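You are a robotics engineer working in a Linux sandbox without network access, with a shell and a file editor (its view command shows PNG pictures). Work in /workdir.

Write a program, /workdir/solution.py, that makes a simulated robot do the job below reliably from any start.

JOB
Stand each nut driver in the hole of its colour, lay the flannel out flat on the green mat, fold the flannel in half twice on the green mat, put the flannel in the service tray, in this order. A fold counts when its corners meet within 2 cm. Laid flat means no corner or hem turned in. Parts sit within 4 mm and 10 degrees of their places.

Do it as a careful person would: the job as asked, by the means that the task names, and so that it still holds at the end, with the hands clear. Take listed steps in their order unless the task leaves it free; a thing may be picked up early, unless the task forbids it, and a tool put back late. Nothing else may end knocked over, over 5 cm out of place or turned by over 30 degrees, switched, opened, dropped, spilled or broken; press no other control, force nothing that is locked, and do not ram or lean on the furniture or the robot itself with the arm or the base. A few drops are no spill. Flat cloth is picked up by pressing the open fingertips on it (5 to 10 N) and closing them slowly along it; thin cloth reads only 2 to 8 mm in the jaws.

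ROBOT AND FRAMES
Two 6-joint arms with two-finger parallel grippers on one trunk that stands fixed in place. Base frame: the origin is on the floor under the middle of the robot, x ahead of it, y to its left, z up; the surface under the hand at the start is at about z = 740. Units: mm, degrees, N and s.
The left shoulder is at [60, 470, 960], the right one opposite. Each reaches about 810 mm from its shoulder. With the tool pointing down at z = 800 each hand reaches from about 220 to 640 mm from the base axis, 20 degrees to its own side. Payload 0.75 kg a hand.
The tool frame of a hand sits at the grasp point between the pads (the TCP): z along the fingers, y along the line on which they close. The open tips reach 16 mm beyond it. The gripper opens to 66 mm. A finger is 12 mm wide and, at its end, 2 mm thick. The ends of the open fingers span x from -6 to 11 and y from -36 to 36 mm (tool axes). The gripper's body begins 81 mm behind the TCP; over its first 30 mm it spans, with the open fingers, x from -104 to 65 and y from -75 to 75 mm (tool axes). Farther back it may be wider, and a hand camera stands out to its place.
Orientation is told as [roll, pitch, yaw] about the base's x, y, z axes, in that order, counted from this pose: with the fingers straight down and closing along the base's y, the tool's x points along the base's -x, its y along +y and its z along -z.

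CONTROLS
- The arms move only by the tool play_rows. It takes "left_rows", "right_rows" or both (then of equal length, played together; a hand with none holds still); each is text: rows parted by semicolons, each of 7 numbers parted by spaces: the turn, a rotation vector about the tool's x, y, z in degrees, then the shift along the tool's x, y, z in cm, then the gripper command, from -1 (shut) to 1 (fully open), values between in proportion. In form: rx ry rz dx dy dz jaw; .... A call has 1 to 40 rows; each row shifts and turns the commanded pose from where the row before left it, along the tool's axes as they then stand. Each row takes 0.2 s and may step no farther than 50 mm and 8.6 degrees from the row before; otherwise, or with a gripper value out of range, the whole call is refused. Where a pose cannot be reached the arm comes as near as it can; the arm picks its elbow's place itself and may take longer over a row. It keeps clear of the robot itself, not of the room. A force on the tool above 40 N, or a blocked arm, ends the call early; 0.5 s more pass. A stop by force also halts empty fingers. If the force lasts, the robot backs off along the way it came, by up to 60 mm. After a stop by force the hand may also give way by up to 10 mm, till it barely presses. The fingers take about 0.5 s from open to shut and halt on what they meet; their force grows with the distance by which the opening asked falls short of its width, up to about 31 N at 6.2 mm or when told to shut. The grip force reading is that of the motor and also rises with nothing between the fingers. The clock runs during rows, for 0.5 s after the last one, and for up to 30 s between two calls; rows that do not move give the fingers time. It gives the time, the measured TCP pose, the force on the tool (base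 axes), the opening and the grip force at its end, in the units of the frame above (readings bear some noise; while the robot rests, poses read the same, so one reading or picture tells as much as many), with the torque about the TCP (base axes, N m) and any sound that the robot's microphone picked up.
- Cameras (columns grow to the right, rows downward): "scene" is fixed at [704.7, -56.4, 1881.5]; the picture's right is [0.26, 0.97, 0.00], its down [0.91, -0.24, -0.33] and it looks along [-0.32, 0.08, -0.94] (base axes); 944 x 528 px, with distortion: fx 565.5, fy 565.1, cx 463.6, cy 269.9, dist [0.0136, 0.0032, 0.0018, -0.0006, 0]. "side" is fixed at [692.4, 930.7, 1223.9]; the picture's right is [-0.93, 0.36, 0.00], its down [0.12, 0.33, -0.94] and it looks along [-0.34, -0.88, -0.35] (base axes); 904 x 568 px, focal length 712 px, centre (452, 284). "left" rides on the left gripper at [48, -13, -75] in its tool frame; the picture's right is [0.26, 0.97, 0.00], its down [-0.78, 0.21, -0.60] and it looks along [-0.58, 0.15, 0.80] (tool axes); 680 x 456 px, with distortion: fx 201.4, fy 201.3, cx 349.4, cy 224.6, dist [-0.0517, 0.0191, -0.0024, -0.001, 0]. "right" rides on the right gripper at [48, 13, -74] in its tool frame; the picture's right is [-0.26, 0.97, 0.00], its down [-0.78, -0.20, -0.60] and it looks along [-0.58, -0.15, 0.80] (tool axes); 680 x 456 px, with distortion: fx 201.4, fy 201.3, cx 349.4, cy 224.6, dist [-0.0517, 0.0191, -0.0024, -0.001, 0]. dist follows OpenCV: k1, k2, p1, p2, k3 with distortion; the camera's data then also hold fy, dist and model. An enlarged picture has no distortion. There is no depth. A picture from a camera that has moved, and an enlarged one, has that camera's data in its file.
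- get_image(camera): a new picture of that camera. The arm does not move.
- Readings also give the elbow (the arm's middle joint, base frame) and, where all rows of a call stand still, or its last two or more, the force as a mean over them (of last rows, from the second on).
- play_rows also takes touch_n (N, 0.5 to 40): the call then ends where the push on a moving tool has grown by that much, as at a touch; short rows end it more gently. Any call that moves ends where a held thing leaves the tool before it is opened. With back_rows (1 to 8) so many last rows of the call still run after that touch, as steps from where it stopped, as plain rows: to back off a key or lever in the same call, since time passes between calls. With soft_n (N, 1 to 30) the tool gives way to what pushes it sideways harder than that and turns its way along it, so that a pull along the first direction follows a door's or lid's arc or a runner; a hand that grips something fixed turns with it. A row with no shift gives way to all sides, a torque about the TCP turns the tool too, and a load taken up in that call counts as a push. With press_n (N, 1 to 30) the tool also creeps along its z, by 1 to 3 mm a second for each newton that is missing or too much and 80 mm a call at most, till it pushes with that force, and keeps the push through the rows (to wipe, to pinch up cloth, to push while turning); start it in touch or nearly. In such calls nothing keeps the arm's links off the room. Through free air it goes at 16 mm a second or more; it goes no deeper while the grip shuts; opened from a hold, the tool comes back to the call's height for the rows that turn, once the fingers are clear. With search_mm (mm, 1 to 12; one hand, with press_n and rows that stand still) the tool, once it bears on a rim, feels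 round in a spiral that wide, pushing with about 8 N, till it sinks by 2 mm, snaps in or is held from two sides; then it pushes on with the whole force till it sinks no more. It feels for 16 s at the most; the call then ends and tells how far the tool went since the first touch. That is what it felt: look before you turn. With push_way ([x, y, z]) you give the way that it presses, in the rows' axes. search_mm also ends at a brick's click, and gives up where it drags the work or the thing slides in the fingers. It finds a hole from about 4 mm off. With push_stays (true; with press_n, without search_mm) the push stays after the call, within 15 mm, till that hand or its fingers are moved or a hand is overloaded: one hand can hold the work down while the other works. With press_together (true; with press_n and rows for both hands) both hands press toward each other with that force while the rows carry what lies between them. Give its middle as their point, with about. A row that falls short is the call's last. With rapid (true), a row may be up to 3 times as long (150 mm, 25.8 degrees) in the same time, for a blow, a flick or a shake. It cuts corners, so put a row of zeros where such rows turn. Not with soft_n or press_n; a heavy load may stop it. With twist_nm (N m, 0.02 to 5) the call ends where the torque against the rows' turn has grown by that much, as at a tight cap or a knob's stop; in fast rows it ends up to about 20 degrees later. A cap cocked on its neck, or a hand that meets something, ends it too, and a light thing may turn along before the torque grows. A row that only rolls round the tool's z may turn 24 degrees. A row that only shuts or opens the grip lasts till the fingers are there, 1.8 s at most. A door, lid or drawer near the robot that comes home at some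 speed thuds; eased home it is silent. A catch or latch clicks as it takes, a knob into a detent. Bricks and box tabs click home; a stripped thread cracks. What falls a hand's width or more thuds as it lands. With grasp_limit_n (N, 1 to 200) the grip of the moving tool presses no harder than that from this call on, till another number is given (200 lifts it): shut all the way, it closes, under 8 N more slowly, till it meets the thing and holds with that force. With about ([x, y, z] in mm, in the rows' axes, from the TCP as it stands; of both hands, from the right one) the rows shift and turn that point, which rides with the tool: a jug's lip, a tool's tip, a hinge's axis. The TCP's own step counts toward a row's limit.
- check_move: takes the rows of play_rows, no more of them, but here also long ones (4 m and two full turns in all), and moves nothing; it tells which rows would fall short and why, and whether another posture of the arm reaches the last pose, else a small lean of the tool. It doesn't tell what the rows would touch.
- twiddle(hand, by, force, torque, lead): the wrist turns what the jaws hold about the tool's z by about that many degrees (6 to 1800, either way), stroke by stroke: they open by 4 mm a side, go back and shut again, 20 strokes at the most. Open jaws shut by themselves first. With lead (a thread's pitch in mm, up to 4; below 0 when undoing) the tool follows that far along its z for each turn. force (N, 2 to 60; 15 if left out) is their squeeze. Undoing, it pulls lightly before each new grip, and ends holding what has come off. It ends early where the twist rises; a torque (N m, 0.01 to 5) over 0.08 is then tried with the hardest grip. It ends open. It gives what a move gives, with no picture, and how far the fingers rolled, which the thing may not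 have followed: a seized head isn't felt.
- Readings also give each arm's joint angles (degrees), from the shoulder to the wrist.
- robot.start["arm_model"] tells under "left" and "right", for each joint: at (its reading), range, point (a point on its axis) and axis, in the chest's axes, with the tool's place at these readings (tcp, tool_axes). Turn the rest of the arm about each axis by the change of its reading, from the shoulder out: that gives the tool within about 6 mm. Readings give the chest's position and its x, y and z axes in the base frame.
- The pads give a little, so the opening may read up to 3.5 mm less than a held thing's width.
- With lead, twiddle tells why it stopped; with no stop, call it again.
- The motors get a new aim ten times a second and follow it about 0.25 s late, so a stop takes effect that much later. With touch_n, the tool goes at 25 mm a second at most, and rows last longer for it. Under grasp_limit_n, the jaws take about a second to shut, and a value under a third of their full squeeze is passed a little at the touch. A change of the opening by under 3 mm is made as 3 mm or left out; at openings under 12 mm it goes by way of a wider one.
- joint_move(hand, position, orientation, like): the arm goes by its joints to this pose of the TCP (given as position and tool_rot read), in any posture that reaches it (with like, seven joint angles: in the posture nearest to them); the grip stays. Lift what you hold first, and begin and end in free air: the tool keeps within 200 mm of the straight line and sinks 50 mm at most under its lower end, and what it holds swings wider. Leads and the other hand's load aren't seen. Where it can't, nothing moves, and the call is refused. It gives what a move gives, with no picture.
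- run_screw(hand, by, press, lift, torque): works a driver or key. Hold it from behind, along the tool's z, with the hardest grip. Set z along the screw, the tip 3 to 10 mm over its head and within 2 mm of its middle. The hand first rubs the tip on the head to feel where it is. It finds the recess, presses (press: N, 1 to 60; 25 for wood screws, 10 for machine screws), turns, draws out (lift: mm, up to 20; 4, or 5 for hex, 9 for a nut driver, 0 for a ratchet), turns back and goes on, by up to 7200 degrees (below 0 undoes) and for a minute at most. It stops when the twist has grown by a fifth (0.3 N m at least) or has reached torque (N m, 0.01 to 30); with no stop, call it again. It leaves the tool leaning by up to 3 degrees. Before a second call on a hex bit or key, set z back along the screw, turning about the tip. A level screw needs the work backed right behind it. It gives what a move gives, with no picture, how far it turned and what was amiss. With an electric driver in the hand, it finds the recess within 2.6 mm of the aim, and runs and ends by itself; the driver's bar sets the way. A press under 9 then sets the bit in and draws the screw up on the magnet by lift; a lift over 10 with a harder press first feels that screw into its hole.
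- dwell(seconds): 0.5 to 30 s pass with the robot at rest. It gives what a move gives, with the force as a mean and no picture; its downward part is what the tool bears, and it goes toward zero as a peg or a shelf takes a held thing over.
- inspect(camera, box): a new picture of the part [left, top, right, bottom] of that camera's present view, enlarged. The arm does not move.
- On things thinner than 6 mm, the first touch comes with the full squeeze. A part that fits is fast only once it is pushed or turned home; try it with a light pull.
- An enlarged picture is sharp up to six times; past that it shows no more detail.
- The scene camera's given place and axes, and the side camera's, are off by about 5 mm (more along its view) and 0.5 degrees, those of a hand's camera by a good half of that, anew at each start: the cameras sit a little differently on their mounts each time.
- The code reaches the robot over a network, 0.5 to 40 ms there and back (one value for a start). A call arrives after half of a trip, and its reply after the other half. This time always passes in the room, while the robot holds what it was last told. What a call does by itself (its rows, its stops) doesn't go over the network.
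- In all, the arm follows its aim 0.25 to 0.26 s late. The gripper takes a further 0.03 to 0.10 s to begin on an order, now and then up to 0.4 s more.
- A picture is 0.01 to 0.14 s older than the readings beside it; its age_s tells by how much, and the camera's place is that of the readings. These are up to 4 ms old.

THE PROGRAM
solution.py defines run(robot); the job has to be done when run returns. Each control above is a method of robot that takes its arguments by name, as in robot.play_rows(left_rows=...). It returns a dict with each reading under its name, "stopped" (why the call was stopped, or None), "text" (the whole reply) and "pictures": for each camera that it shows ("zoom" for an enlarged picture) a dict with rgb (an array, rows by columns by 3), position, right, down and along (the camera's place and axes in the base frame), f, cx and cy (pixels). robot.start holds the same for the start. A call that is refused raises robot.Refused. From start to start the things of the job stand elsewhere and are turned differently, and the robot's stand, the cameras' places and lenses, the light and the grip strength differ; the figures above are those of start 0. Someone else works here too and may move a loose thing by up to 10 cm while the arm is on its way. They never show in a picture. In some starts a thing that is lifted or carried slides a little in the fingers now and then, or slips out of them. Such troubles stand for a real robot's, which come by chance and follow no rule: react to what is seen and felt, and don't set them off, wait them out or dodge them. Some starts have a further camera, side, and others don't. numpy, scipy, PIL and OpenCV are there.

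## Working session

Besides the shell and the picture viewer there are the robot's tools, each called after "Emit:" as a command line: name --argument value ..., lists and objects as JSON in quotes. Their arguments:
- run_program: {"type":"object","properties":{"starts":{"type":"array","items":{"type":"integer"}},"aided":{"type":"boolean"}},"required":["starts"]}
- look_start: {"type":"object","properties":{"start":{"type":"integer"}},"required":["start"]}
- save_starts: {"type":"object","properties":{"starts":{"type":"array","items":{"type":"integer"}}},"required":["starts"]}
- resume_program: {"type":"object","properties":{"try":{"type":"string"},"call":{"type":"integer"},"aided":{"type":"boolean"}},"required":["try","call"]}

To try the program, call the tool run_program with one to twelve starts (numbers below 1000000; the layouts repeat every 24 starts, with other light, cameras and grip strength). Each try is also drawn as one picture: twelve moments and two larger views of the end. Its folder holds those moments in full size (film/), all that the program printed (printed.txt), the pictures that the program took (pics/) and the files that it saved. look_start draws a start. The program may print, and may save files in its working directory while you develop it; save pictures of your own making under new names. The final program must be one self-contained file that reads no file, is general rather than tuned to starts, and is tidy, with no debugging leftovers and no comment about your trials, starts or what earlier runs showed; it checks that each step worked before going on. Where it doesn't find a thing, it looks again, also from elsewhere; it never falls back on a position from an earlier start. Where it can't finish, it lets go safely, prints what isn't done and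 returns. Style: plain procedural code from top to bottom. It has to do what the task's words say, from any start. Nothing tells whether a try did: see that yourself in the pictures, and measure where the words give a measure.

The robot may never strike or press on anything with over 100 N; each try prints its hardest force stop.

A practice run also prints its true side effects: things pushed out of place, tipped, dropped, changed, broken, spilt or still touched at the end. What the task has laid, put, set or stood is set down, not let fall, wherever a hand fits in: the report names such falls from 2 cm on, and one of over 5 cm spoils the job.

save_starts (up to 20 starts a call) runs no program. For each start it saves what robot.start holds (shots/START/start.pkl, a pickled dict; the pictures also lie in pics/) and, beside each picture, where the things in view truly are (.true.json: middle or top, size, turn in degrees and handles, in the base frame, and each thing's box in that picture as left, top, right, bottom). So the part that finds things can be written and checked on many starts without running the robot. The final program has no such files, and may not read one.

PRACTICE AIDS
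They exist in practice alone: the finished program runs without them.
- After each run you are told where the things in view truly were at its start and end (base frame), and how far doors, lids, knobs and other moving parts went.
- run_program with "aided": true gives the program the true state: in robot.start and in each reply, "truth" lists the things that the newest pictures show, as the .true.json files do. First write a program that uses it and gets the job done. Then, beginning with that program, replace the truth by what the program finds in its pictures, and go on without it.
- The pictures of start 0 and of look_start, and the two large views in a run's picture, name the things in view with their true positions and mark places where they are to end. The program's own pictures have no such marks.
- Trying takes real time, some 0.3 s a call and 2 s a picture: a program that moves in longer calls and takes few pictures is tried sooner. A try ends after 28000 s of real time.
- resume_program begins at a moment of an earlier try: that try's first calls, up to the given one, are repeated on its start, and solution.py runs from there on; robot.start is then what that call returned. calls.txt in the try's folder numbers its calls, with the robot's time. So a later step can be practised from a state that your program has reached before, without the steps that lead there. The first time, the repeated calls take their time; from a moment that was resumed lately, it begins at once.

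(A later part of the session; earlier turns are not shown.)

```bash
cd /workdir && for s in 122 127 128 120 140; do echo == $s; awk '/STATE fold1/{f=1} /STATE fold2/{if(f)exit} f' runs/106_start$s/log.txt | grep -a "^EDGE\|^TIPS\|^HELD\|^MARKS\|pic c.*rightz\|^TRUTH\|GAPS2 low\|left the tool" | cut -c1-150 | sed 's/np.float64//g; s/array//g; s/\(\.[0-9]\)[0-9]*/\1/g'| head -14; done
```

```text
== 122
EDGE 396.4 -95.4 -189.9 -1.1
TRUTH [[433, -221, 749], [424, -595, 710], [420, -596, 713], [428, -228, 754]] {'top_z': 754.0, 'lies_open': 0.5}
EDGE 396.4 -97.2 -285.5 -1.8
   pic c117_rightz
TIPS [ 61 -31 -52] [66.1]
HELD fold 2.4 33.0
   pic c118_rightz
TIPS [ 54 -17 -26] [2.4]
MARKS [-159.   -50.9   78. ] 65
MARKS [-165.5  -45.1   63. ] 127
MARKS [-166.5  -49.1   60. ] 132
GAPS2 lowered [192, 42, 20] [250, 44, 13] [257, 39, 8] 3d 260 xy 260
TRUTH [[432, -226, 748], [470, -474, 741], [420, -280, 768], [428, -232, 750]] {'top_z': 772.0, 'lies_open': 0.3}
TRUTH [[432, -226, 748], [499, -433, 741], [421, -280, 768], [428, -232, 750]] {'top_z': 774.0, 'lies_open': 0.3}
== 127
EDGE 396.5 -94.6 -195.3 0.3
TRUTH [[573, -67, 750], [575, -450, 717], [574, -445, 711], [573, -73, 748]] {'top_z': 752.0, 'lies_open': 0.5}
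EDGE 396.5 -94.8 -285.7 -0.1
   pic c059_rightz
TIPS [ 71 -36 -39] [65.9]
HELD fold 9.2 33.0
   pic c060_rightz
TIPS [ 68 -25 -18] [9.2]
MARKS [-181.   -75.9   79. ] 30
MARKS [-189.   -67.8   40. ] 48
MARKS [-190.   -68.4   37. ] 58
GAPS2 lowered [141, 76, 5] [147, 75, 7] [111, 89, 30] 3d 165 xy 165
TRUTH [[573, -69, 750], [537, -36, 741], [650, -196, 741], [572, -76, 748]] {'top_z': 773.0, 'lies_open': 0.3}
TRUTH [[573, -69, 750], [537, -36, 741], [651, -197, 741], [572, -76, 748]] {'top_z': 775.0, 'lies_open': 0.3}
== 128
EDGE 394.0 -100.3 -194.4 1.0
TRUTH [[427, -68, 753], [451, -444, 752], [470, -441, 715], [465, -69, 742]] {'top_z': 758.0, 'lies_open': 0.4}
EDGE 394.0 -97.6 -283.9 0.5
   pic c073_rightz
TIPS [ 59 -15  -7] [65.9]
HELD fold 11.0 21.6
   pic c074_rightz
TIPS [58  0  8] [11.0]
MARKS [-175.   -68.5   85. ] 131
MARKS [-187.  -67.   45.] 189
MARKS [-191.5  -73.    38. ] 170
GAPS2 lowered [1, 32, 11] [-17, 28, 12] [-182, -54, 7] 3d 203 xy 203
TRUTH [[433, -68, 749], [433, -84, 748], [522, -249, 749], [465, -69, 742]] {'top_z': 783.0, 'lies_open': 0.3}
TRUTH [[434, -68, 750], [433, -84, 748], [521, -232, 751], [465, -69, 742]] {'top_z': 782.0, 'lies_open': 0.3}
== 120
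EDGE 392.5 -90.5 -192.3 1.9
TRUTH [[430, -24, 742], [429, -400, 720], [428, -390, 710], [429, -21, 741]] {'top_z': 751.0, 'lies_open': 0.4}
EDGE 392.5 -89.6 -284.3 -0.5
   pic c079_rightz
TIPS [ 63 -33 -38] [66.0]
HELD fold 11.0 32.4
   pic c080_rightz
TIPS [ 65 -21 -14] [11.0]
MARKS [-131.  -68.   85.] 74
MARKS [-152.   -69.5   45. ] 56
MARKS [-160.   -73.6   36. ] 60
GAPS2 lowered [-2, -2, 1] [-45, 1, 39] [-66, 8, 34] 3d 75 xy 66
TRUTH [[430, -24, 742], [429, -17, 743], [432, -28, 756], [428, -21, 741]] {'top_z': 761.0, 'lies_open': 0.2}
TRUTH [[427, -17, 742], [426, -11, 743], [429, -19, 748], [425, -15, 741]] {'top_z': 760.0, 'lies_open': 0.2}
== 140
EDGE 398.0 -97.1 -171.1 -2.0
TRUTH [[430, -167, 741], [430, -547, 714], [432, -548, 717], [430, -169, 751]] {'top_z': 752.0, 'lies_open': 0.4}
EDGE 398.0 -88.7 -286.3 -0.0
   pic c072_rightz
TIPS [ 67 -30 -42] [66.0]
HELD fold 3.6 33.1
   pic c073_rightz
TIPS [ 63 -15 -27] [3.6]
MARKS [-128.   -63.1   73. ] 173
MARKS [-146.   -64.4   51. ] 166
MARKS [-146.   -65.5   41. ] 127
GAPS2 lowered [-77, 13, 20] [-69, 3, 36] [-2, -1, 8] 3d 81 xy 78
TRUTH [[429, -178, 741], [433, -181, 749], [431, -169, 750], [431, -180, 742]] {'top_z': 765.0, 'lies_open': 0.2}
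TRUTH [[434, -175, 741], [439, -177, 747], [436, -164, 746], [436, -177, 742]] {'top_z': 765.0, 'lies_open': 0.2}
```

```bash
cd /workdir; wc -l src/*.py solution.py
```

```text
   194 src/a_geometry.py
   115 src/b_cameras.py
   239 src/c_landmarks.py
   301 src/d_motion.py
    64 src/e_survey.py
   248 src/f_drivers.py
   196 src/g_standing.py
   192 src/h_cloth_sight.py
    66 src/i_hanging_sight.py
   337 src/j_cloth_moves.py
   293 src/k_spreading.py
   280 src/l_folding.py
    86 src/m_stowing.py
    86 src/y_dev.py
    26 src/z_run.py
  2727 solution.py
  5450 total
```

```bash
cd /workdir; cat src/l_folding.py
```

```text
# ---------------------------------------------------------------- the first fold, with both hands

STRIP_DEPTH = 166.0  # of the flannel folded once


def take_near_edge(cloth):
    """Take the edge that faces the robot by both its ends, the hands facing each other; returns how far from the corners."""
    for _ in range(6):
        near_left, near_right, far_right, far_left = four_corners(cloth)
        way = heading(far_left + far_right - near_left - near_right)
        for inset, skew in itertools.product((24.0, 18.0, 12.0), (0, 6, 12)):
            step = inset * unit(near_right - near_left)
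            plans = [plan_sweep("left", near_left + step, way + skew, way + skew - 90),
                     plan_sweep("right", near_right - step, way, way + 90)]
            if all(plans):
                return sweep(plans, cloth) and inset
        cloth = slide_flat(cloth, from_frame(S.mat, [max(-194, 250 - S.mat[0]), 226]) - near_left)
    raise Trouble("the near edge of the flannel is out of reach")


def far_edge(way):
    """The left and the right corner of the edge that lies farthest along a heading, and the distance between them."""
    cloth = cloth_on_table()
    describe(cloth)  # DEV
    if cloth is None:
        raise Mishap("the flannel is not to be seen")
    corners = np.array([outermost(cloth, way + side) for side in (45, -45)])
    return corners, length(corners[1] - corners[0])


def draw_near(inset):
    """Raise the held edge over the near side of the mat till the far edge is in reach; returns that edge."""
    held = np.array([aimed_at(hand)[0][:2] for hand in HANDS])
    wanted, side = near_limit() + STRIP_DEPTH - 8, min(to_frame(S.mat, held[0])[1], 185.0)
    reached = lambda tilt: low_pose("left", [from_frame(S.mat, [wanted - FLAP + 9, side])], S.mat[2] - 90,
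                                    S.mat[2] + 180, tilt, TABLE_Z + 20)
    while side < 220 - inset and not reached(5):
        side += 4
    while wanted > -74 and not reached(-10):
        wanted -= 4
    ends = from_frame(S.mat, [max(-205, 205 - S.mat[0]), side] - np.array([[0, 0], [0, length(held[1] - held[0])]]))
    height = STRIP_DEPTH - 26
    lead_edge(dict(zip(HANDS, (held + ends) / 2)), S.mat[2], 0.6 * height, 0)
    for _ in range(4):
        lead_edge(dict(zip(HANDS, ends)), S.mat[2], height, 0)
        corners, size = far_edge(S.mat[2])
        if abs(size - LONG_SIDE) > 22:
            raise Mishap("the far edge of the flannel is not to be seen")
        beyond = to_frame(S.mat, corners)[:, 0].min() - wanted
        log("beyond", beyond, height)  # DEV
        if beyond < 10:
            break
        height += beyond
    return corners, size


def lay_over(inset):
    """Lead the held edge over to the far one, let go, and stroke its corners out."""
    span, (corners, size) = span_of(aimed_at), draw_near(inset)

    def lead(short, height, tilt):
        way = heading(corners[1] - corners[0]) + 90
        ends = corners.mean(0) + np.array([[-span], [span]]) / 2 * direction(way - 90) - (FLAP + short) * direction(way)
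        lead_edge(dict(zip(HANDS, ends)), way, height, tilt)
        return way

    seen, seen_size = far_edge(lead(135, 143, 0))
    log("far edge", seen - corners, size, seen_size)  # DEV
    if abs(seen_size - size) < 6:
        corners = seen
    for station in ((90, 110, 0), (42, 66, 10), (10, 30, 20)):
        lead(*station)
    settle(HANDS, 2.5)
    way = lead(0, 19, 20)
    gaps("lowered", way, 1)  # DEV
    leave_edge()
    gaps("released", way, 1)  # DEV
    for corner, side in zip(corners[::-1], (90, -90)):
        comb(corner + 24 * direction(way + side) - 72 * direction(way), way, 2)
    gaps("combed", way, 1)  # DEV


def depths_of(cloth, way):
    """Near both ends of the edge that lies farthest along a heading, how far it is back to the fold."""
    lanes, steps = np.linspace(0.08, 0.92, 22), np.arange(-30.0, 270.0)
    left, right = (outermost(cloth, way + side) for side in (45, -45))
    starts, back = left + lanes[:, None] * (right - left), -direction(way)
    depths = np.sum(value_at(cloth, cloth.mask, starts[:, None] + steps[:, None] * back), 1)
    eye = camera_at("scene")["position"]
    depths -= 5 * np.abs((eye[:2] - starts) @ back - depths) / (eye[2] - TABLE_Z)
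    log("DEPTHS", depths.round().astype(int))  # DEV
    return np.polyval(np.polyfit(lanes, depths, 1), [0.08, 0.92])


def check_fold(cloth, way, size, depth):
    """The outline has this size, and the stripes their places, only where the corners meet."""
    corners = np.array([outermost(cloth, way + side) for side in DIAGONALS])
    sides, depths = sides_of(corners), depths_of(cloth, way)
    log("FOLDED?", sides, depths, sides_of(oblong(cloth))[:2], "share %.3f" % cloth.share)  # DEV
    stray = stray_stripes(cloth, way + 90 * (size > depth))
    if len(stray) or np.abs(depths - depth).max() > 10 or np.abs(sides - [size, depth] * 2).max() > 20:
        raise Mishap("the corners of a fold do not meet")


def fold_once(inset):
    """Lay the held near edge on the far one, and pat the corners and the fold flat; returns how the flannel then lies."""
    lay_over(inset)
    strip = slide_on_to_mat(look_at_cloth(), STRIP_DEPTH)
    way = squareness(strip)
    for side in (45, -45):
        pat_corner(strip, way + side, 2)
    pat(oblong(strip)[1] + 10 * direction(way) + np.outer([196, 165, 130, 100, 75, 50, 28, 10], direction(way + 90)), 2)
    strip = look_at_cloth()
    gaps("patted", way, 1); corner_snaps(strip, way); save_state("fold1")  # DEV
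    check_fold(strip, squareness(strip), LONG_SIDE, STRIP_DEPTH)
    return strip


# ---------------------------------------------------------------- the second fold, with the right hand
# Taken up from the mat, layers slide on each other. They are held fast only where they jut out, so that
# a finger gets under them: over the table's right edge, and over the tray's wall.

PACKET_LENGTH = 196.0  # of the flannel folded twice
TABLE_EDGE, OVERHANG = -253.0, 31.0  # in the mat's y
GRIP_LANE, BITE = 86.0, 46.0  # how far from the first fold the end of the strip is held, and how far from its hem
# The way of the held end: the share of the distance, the height, and by how much the fingertips trail.
FOLD_COURSE = ((0.01, 14, -30), (0.05, 26, 15), (0.13, 34, 50), (0.35, 42, 35), (0.7, 46, 5), (0.88, 46, -5))


def slide_to_edge(cloth, lane):
    """Slide the folded flannel till its right end juts out over the table's edge.

    That end droops, so its place is reckoned from the other one. Returns how the flannel lies, and both ends of a lane along it.
    """
    size = sides_of(oblong(cloth))[0]
    for _ in range(5):
        way = squareness(cloth) - 90
        left = oblong(cloth)[0] + lane * direction(way + 90)
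        right = left + size * direction(way)
        x, y = to_frame(S.mat, right)
        log("EDGE", size, x, y, wrap(way + 90 - S.mat[2]))  # DEV
        if abs(y - TABLE_EDGE + OVERHANG) < 8 and near_limit() - 15 < x - lane < -30:
            return cloth, left, right
        shift = from_frame(S.mat, [np.clip(x - lane, near_limit(), -50) + lane, TABLE_EDGE - OVERHANG]) - right
        along = np.arange(85, size - 60, 10)[::1 if shift @ direction(way) > 0 else -1, None]
        slide(cloth, right + (STRIP_DEPTH / 2 - lane) * direction(way + 90) - along * direction(way), shift, wrap(S.mat[2] - 90 - way))
        cloth = look_at_cloth()
    raise Mishap("the flannel could not be slid to the table's edge")


def take_jutting_end(hand, cloth, spot, way, heights, tilt):
    """Bring a fingertip up to a spot under an end that juts out along a heading, and shut the other finger on it."""
    axes = tipped(tool_axes(S.mat[2] + wrap(way + 90 - S.mat[2], 180)), way + 180, tilt)
    toe = lambda opening: TIP + [0, -np.sign(axes[2, 1]) * opening / 2, 0]
    before = spot + 55 * direction(way)
    options = [q for q in postures(hand, above_mat(before, heights[0]), axes, toe(FULLY_OPEN), 1) if q[4] > 0]
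    if not options:
        raise Trouble("the folded flannel is out of reach")
    travel(hand, options[0], FULLY_OPEN, TABLE_Z + 130)
    settle([hand], 2.0, toe(FULLY_OPEN))
    if not lies_as_before(cloth):
        return False
    move(hand, above_mat(spot, heights[0]), axes, toe(FULLY_OPEN), step=10)
    move(hand, above_mat(spot, heights[1]), axes, toe(FULLY_OPEN), step=7)
    tipsnap([hand], 60)  # DEV
    openings, path = np.r_[np.linspace(FULLY_OPEN, 16, 7), 0, 0, 0], [S.goal[hand]]
    for opening in openings:
        path.append(solve_near(hand, above_mat(spot, heights[1] + 6 - opening / 11), axes, path[-1], toe(opening)))
    follow({hand: path[1:]}, openings)
    log("HELD fold", width(hand), S.last[hand + "_grasp_force"]); tipsnap([hand], 60)  # DEV
    if holds_cloth(hand):
        return True
    set_opening([hand], FULLY_OPEN)
    move(hand, above_mat(before, heights[1] - 10), axes, toe(FULLY_OPEN), step=12)
    return False


def take_at_edge(cloth, lane, low):
    """With the right hand, take the right end of the folded flannel at the table's edge.

    Returns the left end of the lane in which it is held.
    """
    for _ in range(4):
        cloth, left, right = slide_to_edge(cloth, lane)
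        way, bite = heading(right - left), TABLE_EDGE - 5 - to_frame(S.mat, right)[1]
        save_state("edge%d" % S.count)  # DEV
        if take_jutting_end("right", cloth, right - bite * direction(way), way, (low, 0), 62):
            return left
        cloth = look_at_cloth()
        cloth = slide_flat(cloth, 70 * direction(S.mat[2] + 90)) if to_frame(S.mat, cloth.outline)[:, 1].min() < TABLE_EDGE else cloth
    raise Mishap("the end of the folded flannel could not be taken")


def fold_marks(tip, way):
    """How far ahead of the fingertips lie the fold, the upper half's second stripe and the lower half's hem; nan if hidden."""
    cloth, steps, ahead = cloth_on_table(), np.arange(-240.0, 150.0), direction(way)
    if cloth is None:
        return np.full(3, np.nan)
    lanes = tip + np.arange(-70, 71, 3)[:, None, None] * across(ahead) + steps[:, None] * ahead
    seen, bare, red = (value_at(cloth, layer, lanes) > 0.5 for layer in (cloth.coloured, cloth.ground, cloth.stripes))
    marks = []
    for sign in (1, -1):
        first = np.argmax(seen[:, ::sign], 1)
        clear = [i > 8 and row[i - 8:i - 3].all() for row, i in zip(bare[:, ::sign], first)]
        marks.append(np.median(steps[::sign][first[clear]]) if sum(clear) > 3 else np.nan)
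    eye = camera_at("scene")["position"]
    stripe = steps[np.nonzero(red)[1]] + 14 * (eye[:2] - tip) @ ahead / (eye[2] - TABLE_Z)
    stripe = stripe[(stripe > -88) & (stripe < -32)]
    log("MARKS", np.array([marks[0], np.median(stripe) if len(stripe) else np.nan, marks[1]]), len(stripe))  # DEV
    return np.array([marks[0], np.median(stripe) if len(stripe) > 24 else np.nan, marks[1]])


def turn_over(left):
    """Lead the held end over the strip till its stripes show that the hems will meet, and lower it.

    Returns the heading of that move, and the length of the lower half.
    """
    start = aimed_at("right")[0][:2]
    way, run = heading(left - start), length(left - start) - BITE
    for share, height, tilt in FOLD_COURSE:
        tip = start + share * run * direction(way)
        lead_edge({"right": tip}, way, height, tilt, 0, 66.0 * share)
    marks = np.array([np.nan, BITE - HEM - STRIPE_PITCH + 2, length(left - tip)])
    for _ in range(3):
        seen = fold_marks(tip, way)
        marks = np.where(np.isnan(seen), marks, seen)
        lack = marks[2] - marks[1] - HEM - STRIPE_PITCH - 7
        log("LACK %.1f" % lack)  # DEV
        if lack < 4 or length(tip - start) + lack > run + 30:
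            break
        tip, marks[2] = tip + lack * direction(way), marks[2] - lack
        lead_edge({"right": tip}, way, 46, -10, 0, 66.0)
    tip = tip + np.clip(lack + 9, 0, 12) * direction(way)
    lead_edge({"right": tip}, way, 22, -15, 0, 66.0)
    settle(["right"], 2.0)
    fold, _, hem = fold_marks(tip, way)
    gaps("lowered", way); zsnap(square_round(tip, 130, TABLE_Z + 10))  # DEV
    return way, np.nan_to_num(hem - fold, nan=PACKET_LENGTH)


def fold_again(strip):
    """Turn the right end of the strip over and lay it on the left one."""
    way, lower_half = turn_over(take_at_edge(strip, GRIP_LANE, -42))
    openings = np.arange(10.0, 61.0, 10.0)
    shifts = openings[:, None] * at_height(1.1 * direction(way), 0.13)
    follow({"right": [line("right", S.goal["right"], aimed_at("right")[0] + shift)[-1] for shift in shifts]}, openings)
    draw_off({"right": 50 * UP}, 12)
    for _ in range(3):
        packet = look_at_cloth()
        gaps("released", way); topsnap(packet.middle, 130)  # DEV
        corner, stray = oblong(packet)[3], stray_stripes(packet, squareness(packet) + 90)
        if not len(stray):
            break
        tip = stray[np.argmax(length(stray - corner))]
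        comb(tip + 22 * unit(tip - corner), heading(corner - tip), 4)
    comb(corner - 76 * direction(way - 40), way - 40, 4)
    gaps("combed", way)  # DEV
    pat_corner(packet, way - 45, 4)
    packet = look_at_cloth()
    gaps("patted", way); topsnap(packet.middle, 130); zsnap(square_round(packet.middle, 110, TABLE_Z)); save_state("fold2")  # DEV
    log("LOWER HALF", lower_half)  # DEV
    check_fold(packet, squareness(packet) + 90, STRIP_DEPTH, lower_half + 4)


def fold_flannel():
    """Lay the flannel flat and fold it twice; where a fold goes wrong, begin afresh."""
    inset = None
    for _ in range(12):
        cloth = spread_flannel(bool(inset))
        save_state("flat")  # DEV
        inset = take_near_edge(cloth)
        try:
            if inset:
                return fold_again(fold_once(inset))
        except Mishap as mishap:
            log("MISHAP fold", mishap)  # DEV
            put_down()
    raise Trouble("the folds did not meet")
```

```bash
cd /workdir; cat src/j_cloth_moves.py
```

```text
# ---------------------------------------------------------------- handling the flannel

PINCH_OPENING, SWEEP_OPENING, HANDS_APART = 38.0, 44.0, 235.0
SWEEP_TILTS = (1.5, -1.0, 4.0, -3.0)  # a hand goes on to the next after a miss
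PATS = np.array([[26, 26], [9, 30], [30, 9], [9, 9]])  # how far from a corner, along both its edges


class Mishap(Trouble):
    """The flannel was missed or lost, and has to be looked at afresh."""


def reaching(hand, place, twist):
    """The posture at a place with the fingers leaning outward no more than is needed, or None."""
    for lean in range(0, 100, 2):
        axes = tool_axes(bearing(hand, place), lean) @ about_z(-twist)
        for q in postures(hand, place, axes, TIP, 1):
            if q[2] > 36 and abs(q[3]) < 90:
                return q
    return None


def reach_at(hand, height):
    """How far from its shoulder a hand can carry the flannel at a height above the mat."""
    for radius in range(min(810, int(700 + height)), 500, -5):
        if reaching(hand, at_height(SHOULDER[hand][:2] + [radius, 0], TABLE_Z + height), 0) is not None:
            break
    return radius - 5.0


def yaw_of(hand):
    """Where the hand would face if its lean away from the shoulder were taken out."""
    place, axes = aimed_at(hand)
    side = at_height(across(direction(bearing(hand, place))), 0)
    return bearing(hand, place) + np.degrees(np.arctan2(side @ -axes[:, 0], side @ axes[:, 1]))


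def holds_cloth(hand):
    return 0.7 < width(hand) < 25


def carry(paths):
    """Follow paths with the flannel. The fingers hardly feel it, so only the next look tells whether it was lost."""
    for _ in range(4):
        stopped = follow(paths)
        if not stopped or all(np.abs(path[-1] - S.reading[hand]).max() < 4 for hand, path in paths.items()):
            return
        if "left the tool" not in stopped:
            break
        done = np.argmin(sum(length(np.array(path) - S.reading[hand]) for hand, path in paths.items()))
        paths = {hand: path[done + 1:] or path[-1:] for hand, path in paths.items()}
        for hand in paths:
            anchor(hand)
    raise Mishap(stopped)


def glide(stations, yaws=None, step=26.0):
    """Carry the flannel through stations, each with a place for every hand, leaning as the reach needs."""
    routes = {hand: np.array([aimed_at(hand)[0]] + [station[hand] for station in stations]) for hand in stations[0]}
    run = np.r_[0, np.cumsum(np.max([length(np.diff(places, axis=0)) for places in routes.values()], 0) + 1e-6)]
    first = {hand: yaw_of(hand) for hand in routes}
    spin = {hand: wrap(yaws[hand] - first[hand]) if yaws else 0.0 for hand in routes}
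    count = int(max(run[-1] / step, *(abs(angle) / 7 for angle in spin.values()))) + 1
    paths = {}
    for hand, places in routes.items():
        q, paths[hand] = S.goal[hand], []
        for share in np.arange(1, count + 1) / count:
            place = np.array([np.interp(share * run[-1], run, places[:, i]) for i in range(3)])
            twist = np.clip(first[hand] + share * spin[hand] - bearing(hand, place), -150, 150)
            ideal, axes = reaching(hand, place, twist), tool_pose(hand, q)[1]
            turn = np.zeros(3) if ideal is None else turn_of(axes.T @ tool_pose(hand, ideal)[1])
            q = solve_near(hand, place, axes @ turned(turn * min(1.0, 14.0 / (length(turn) + 1e-9))), q)
            paths[hand].append(q)
    carry(paths)


def above_mat(place, height):
    return at_height(place, TABLE_Z + height)


def abreast(left, span, height, way=None):
    """A station with the left hand over a place and the right hand a span from it, by default along the mat."""
    way = S.mat[2] - 90 if way is None else way
    return {"left": above_mat(left, height), "right": above_mat(left[:2] + span * direction(way), height)}


def span_of(where=now_at):
    return length(where("left")[0] - where("right")[0])


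def hang_up(left, height, yaws):
    """Raise the flannel that both hands hold, till it hangs between them along the mat."""
    start, gap = aimed_at("left")[0], aimed_at("right")[0] - aimed_at("left")[0]
    span, way = max(length(gap) - 20, HANDS_APART), heading(gap)
    glide([abreast(start[:2] + share ** 2 * (left - start[:2]), span, 60 + np.sqrt(share) * (height - 60),
                   way + share * wrap(S.mat[2] - 90 - way)) for share in (0.1, 0.3, 0.5, 0.75, 1)], yaws)


def stretch():
    """Part the hands till the flannel holds them back; returns the span at which it is just straight."""
    left = aimed_at("left")[0]
    slack = np.clip(span_of(aimed_at) - span_of(), -4, 4)
    while span_of(aimed_at) - span_of() < slack + 8:
        if span_of() > LONG_SIDE + 45:
            raise Mishap("the flannel does not hang between the hands")
        glide([abreast(left, span_of(aimed_at) + 13, left[2] - TABLE_Z)])
    log("SPAN", span_of()); snap()  # DEV
    return span_of()


def tipped(axes, toward, angle):
    """These axes, turned so that the fingertips point more toward a heading."""
    return turned(angle * at_height(direction(toward - 90), 0)) @ axes


def low_pose(hand, spots, yaw, toward=0.0, tilt=0.0, ground=TABLE_Z, most=48):
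    """The least lean with which the fingertips can touch the ground at these spots, or None."""
    outward = 1 if abs(wrap(yaw - bearing(hand, spots[0]))) <= 90 else -1
    for lean in range(0, most + 1, 4):
        axes = tipped(tool_axes(yaw, outward * lean), toward, tilt)
        options = [[q for q in postures(hand, at_height(spot, ground - 6), axes, TIP, 1)
                    if q[2] > 34 and abs(q[3]) < 100 and headroom(hand, q, ground=TABLE_Z - 20) > 0] for spot in spots]
        if all(options):
            return SimpleNamespace(hand=hand, spot=spots[0], yaw=yaw, lean=lean, axes=axes, posture=options[0][0])
    return None


def facing(hand, place, line_heading):
    """Of the two ways along a line, the one that leads away from the shoulder."""
    return bearing(hand, place) + wrap(line_heading - bearing(hand, place), 180)


def plan_pinch(hand, cloth, target, shun=()):
    """Where and how both fingers can press on the cloth nearest to a target; None if out of reach."""
    grid = target + np.stack(np.mgrid[-60:61:2, -60:61:2], -1).reshape(-1, 2)
    grid = grid[within(S.mat, (-MAT_HALF, MAT_HALF), grid, -3)]
    feet = np.array([[x, y] for x in (-5, 5) for y in (-PINCH_OPENING / 2 - 1.5, PINCH_OPENING / 2 + 1.5)])
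    plans = []
    for turn in np.arange(-90, 90, 7.5) if len(grid) else []:
        yaw = bearing(hand, target) + turn
        cramped = value_at(cloth, cloth.depth, grid[:, None] + from_frame(np.array([0, 0, yaw]), feet)).min(1) < 4
        plan = not cramped.all() and low_pose(hand, [grid[np.argmin(length(grid - target) + 1000 * cramped)]], yaw)
        if plan and arms_apart(hand, plan.posture) > 38:
            plan.cost = length(plan.spot - target) + 0.25 * plan.lean + 0.04 * abs(turn)
            plan.cost += sum(max(0.0, 20 - 0.5 * abs(wrap(yaw - failed, 180))) for failed in shun)
            plans.append(plan)
    return min(plans, key=lambda plan: plan.cost, default=None)


def plan_sweep(hand, edge, inward, yaw):
    """How one finger, on the mat before an edge, can sweep all layers up against the other; None if out of reach."""
    spots = [edge + (share * SWEEP_OPENING - 6) * direction(inward) for share in (0.5, 1)]
    plan = low_pose(hand, spots, yaw, inward, SWEEP_TILTS[S.misses[hand] % len(SWEEP_TILTS)])
    if plan:
        plan.inward = inward
    return plan


def hover(plans, cloth, opening, top):
    """Bring the open fingers over their spots; returns whether the flannel still lies as it was seen."""
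    for plan in plans:
        travel(plan.hand, line(plan.hand, plan.posture, above_mat(plan.spot, top + 20))[-1], opening, TABLE_Z + top + 80)
    settle([plan.hand for plan in plans], 2.0)
    return lies_as_before(cloth)


def close_on_cloth(plans, paths, openings, press, regrips=0):
    """Shut the fingers while they press on the mat and follow their paths, and lift them; returns whether that went through.

    The grip stays weak where the last bit of the order is left out; only opening a little cures that.
    """
    down = list(unit(sum(plan.axes.T @ -UP for plan in plans)))
    stopped = follow(paths, openings, press_n=press, push_way=down)
    if stopped and "left the tool" in stopped:
        stopped = follow({hand: path[-4:] for hand, path in paths.items()}, 0.0, press_n=press, push_way=down)
    if stopped:
        log("CLOSE STOPPED")  # DEV
        let_go(list(paths), openings[0])
        return False
    for _ in range(regrips):
        weak = [hand for hand in paths if S.last[hand + "_grasp_force"] < 12 and width(hand) < 5]
        if weak:
            follow({hand: [S.goal[hand]] * 4 for hand in weak}, [10, 0, 0, 0], press_n=4.0, push_way=down)
    log("GRIP", [(plan.hand, int(plan.yaw), plan.lean, plan.spot, now_at(plan.hand)[0], width(plan.hand)) for plan in plans])  # DEV
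    draw_off({hand: 38 * UP for hand in paths}, 9)
    for hand in paths:
        anchor(hand)
    log("HELD", "sweep" if hasattr(plans[0], "inward") else "pinch", [(width(hand), int(S.last[hand + "_grasp_force"])) for hand in paths])  # DEV
    return True


def pinch(plan, cloth, top):
    """Pinch up a ridge of the top layer; returns whether that worked."""
    if not hover([plan], cloth, PINCH_OPENING, top):
        return False
    move(plan.hand, above_mat(plan.spot, 2), plan.axes, step=7)
    openings = PINCH_OPENING * np.r_[1, np.linspace(1, 0, 6), 0]
    return close_on_cloth([plan], {plan.hand: [S.goal[plan.hand]] * 8}, openings, 7.0) and holds_cloth(plan.hand)


def sweep(plans, cloth):
    """Take an edge, with all its layers, between the fingers; returns whether that worked."""
    shares, paths = np.r_[0, 0, np.linspace(0, 0.7, 8), 1, 1, 1, 1], {}
    if not hover(plans, cloth, SWEEP_OPENING, 20.0):
        return False
    follow({plan.hand: line(plan.hand, S.goal[plan.hand], above_mat(plan.spot, 4), count=6) for plan in plans})
    for plan in plans:
        q, paths[plan.hand] = S.goal[plan.hand], []
        for share in shares:
            place = above_mat(plan.spot + share * SWEEP_OPENING / 2 * direction(plan.inward), 4)
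            q = solve_near(plan.hand, place, tipped(plan.axes, plan.inward, 6.0 * share ** 1.5), q)
            paths[plan.hand].append(q)
    if not close_on_cloth(plans, paths, SWEEP_OPENING * (1 - shares), 4.0, 3):
        return False
    empty = [hand for hand in HANDS if width(hand) < 0.4]
    for hand in empty:
        S.misses[hand] += 1
    if empty:
        log("SWEEP MISSED", empty, S.misses); tipsnap(half=60)  # DEV
        draw_off({hand: -20 * UP for hand in HANDS}, 9)
        leave_edge()
    return not empty


def draw_off(shifts, step):
    follow({hand: line(hand, S.goal[hand], aimed_at(hand)[0] + shift, step=step) for hand, shift in shifts.items()})


def press_along(plan, cloth, shift, turn, height=4.0):
    """Press both fingertips on the flannel as planned, and slide and turn it."""
    if hover([plan], cloth, FULLY_OPEN, 20.0 + height):
        hand = plan.hand
        move(hand, above_mat(plan.spot, height), step=7)
        path = line(hand, S.goal[hand], above_mat(plan.spot + shift + 6 * unit(shift), height), about_z(turn) @ plan.axes, step=8)
        follow({hand: [S.goal[hand]] * 3 + path}, press_n=3.0, push_way=list(plan.axes.T @ -UP))
        draw_off({hand: 60 * UP}, 12)


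def slide(cloth, spots, shift, turn=0.0):
    """Slide the flannel along the mat and turn it, by the first of these spots that is in reach."""
    spots = [spot for spot in spots if value_at(cloth, cloth.depth, spot) > 42]
    plans = (low_pose(hand, [spot, spot + shift], bearing(hand, spot + shift) - turn / 2) for spot in spots for hand in HANDS[::-1])
    plan = next(filter(None, plans), None)
    log("slide", shift, turn, plan and (plan.hand, plan.spot, plan.lean))  # DEV
    if plan:
        press_along(plan, cloth, shift, turn)


def let_go(hands, opening=30.0):
    """Open the fingers where they are and draw them up out of the cloth."""
    set_opening(hands, opening)
    draw_off({hand: 60 * UP for hand in hands}, 15)


def lead_edge(ends, way, height, tilt, most=48, ahead=0.0):
    """Lead a held edge along a heading to each hand's place, the fingertips trailing by a tilt as far as the reach allows."""
    poses = {}
    for hand, end in ends.items():
        yaw = yaw_of(hand) + wrap(way + 90 - yaw_of(hand), 180)
        spots = [end[:2], end[:2] + ahead * direction(way)]
        options = (low_pose(hand, spots, yaw, way + 180, less, TABLE_Z + height + 4, most) for less in range(tilt, -61, -5))
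        pose = next(filter(None, options), None)
        poses[hand] = (above_mat(end, height), pose.axes if pose else None)
        log("lead edge", hand, to_frame(S.mat, end), height, tilt, pose and (pose.lean, int(np.degrees(np.arcsin(-pose.axes[:2, 2] @ direction(way))))))  # DEV
    count = max(len(line(hand, S.goal[hand], *poses[hand], step=14)) for hand in ends)
    carry({hand: line(hand, S.goal[hand], *poses[hand], count=count) for hand in ends})


def leave_edge(hands=HANDS):
    """Open the fingers while they rise, so that the edge springs flat."""
    follow({hand: line(hand, S.goal[hand], aimed_at(hand)[0] + 12 * UP, count=5) for hand in hands}, [12, 24, 40, 56, 64])
    draw_off({hand: 30 * UP for hand in hands}, 12)


def come_over(spots, poses, height):
    """Bring the shut fingertips over the first of these spots, in the first pose that reaches all; returns that, or None."""
    hands = HANDS if to_frame(S.mat, spots[0])[1] > 60 else HANDS[::-1]
    plan = next(filter(None, (low_pose(hand, spots, *pose) for hand in hands for pose in poses(hand))), None)
    log("come over", len(spots), to_frame(S.mat, spots[0]), plan and (plan.hand, plan.lean))  # DEV
    if plan:
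        if arms_apart(plan.hand, plan.posture) < 60:
            park([other_hand(plan.hand)], mat_corners(10))
        travel(plan.hand, line(plan.hand, plan.posture, above_mat(plan.spot, height))[-1], 0.0, TABLE_Z + 60)
        settle([plan.hand], 2.0)
    return plan


def comb(start, way, layers, tilt=3.0):
    """Hold the top layer down with one finger, and with the other stroke out along a heading what is turned in."""
    plan = come_over([start, start + FULLY_OPEN / 2 * direction(way)], lambda hand: [(facing(hand, start, way + 90), way, tilt)], 40)
    if plan:
        hand, openings = plan.hand, np.r_[0, 0, np.linspace(0, FULLY_OPEN, 8), FULLY_OPEN]
        height = 3 + 2 * layers
        move(hand, above_mat(start, height), step=8)
        places = (above_mat(start + half * direction(way), height + half * np.radians(tilt)) for half in openings / 2)
        follow({hand: [line(hand, S.goal[hand], place)[-1] for place in places]}, openings, press_n=3.0, push_way=list(plan.axes.T @ -UP))
        draw_off({hand: 45 * UP}, 12)
        anchor(hand)


def pat(spots, layers):
    """Pat these spots with the shut fingertips, so that creases lie flat."""
    plan = come_over(spots, lambda hand: [(bearing(hand, spots[0]), S.mat[2] + 180, tilt) for tilt in (0, 10, 20, 30)], 32)
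    if plan:
        path = [S.goal[plan.hand]]
        for spot in spots:
            low = np.interp(distance_from(plan.hand, spot), [240, 450], [1, -5])  # the arm is stiffer near its shoulder
            for height in (32, 32, 20, 10, low + 5, low, low, 10, 24, 32):
                path += line(plan.hand, path[-1], above_mat(spot, height + 2 * (layers - 1)), plan.axes)
        follow({plan.hand: path[3:]})
        move(plan.hand, above_mat(spots[-1], 70), step=20, opening=30.0)


def pat_corner(cloth, way, layers):
    """Pat the corner that lies farthest along a heading."""
    pat(outermost(cloth, way) - PATS @ [direction(way - 45), direction(way + 45)], layers)


def put_down():
    """After a mishap, lower whatever may still hang in the fingers on to the mat and let it go."""
    hands = [hand for hand in HANDS if S.opening[hand] == 0]
    spots = from_frame(S.mat, np.linspace([-40, 0], [-150, 190], 20))
    for _ in range(2):
        try:
            for hand in hands:
                anchor(hand)
            if hands and max(aimed_at(hand)[0][2] for hand in hands) > TABLE_Z + 70:
                spot = spots[np.argmax(distance_from(hands[0], spots) < 730)]
                if len(hands) == 2:
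                    spot = from_frame(S.mat, np.maximum(to_frame(S.mat, spot), [-200, HANDS_APART / 2]))
                stations = (abreast(spot, HANDS_APART * (len(hands) - 1), height) for height in (300, 60))
                glide([{hand: station[hand] for hand in hands} for station in stations])
            break
        except Mishap:
            continue
    let_go(hands or HANDS)
```

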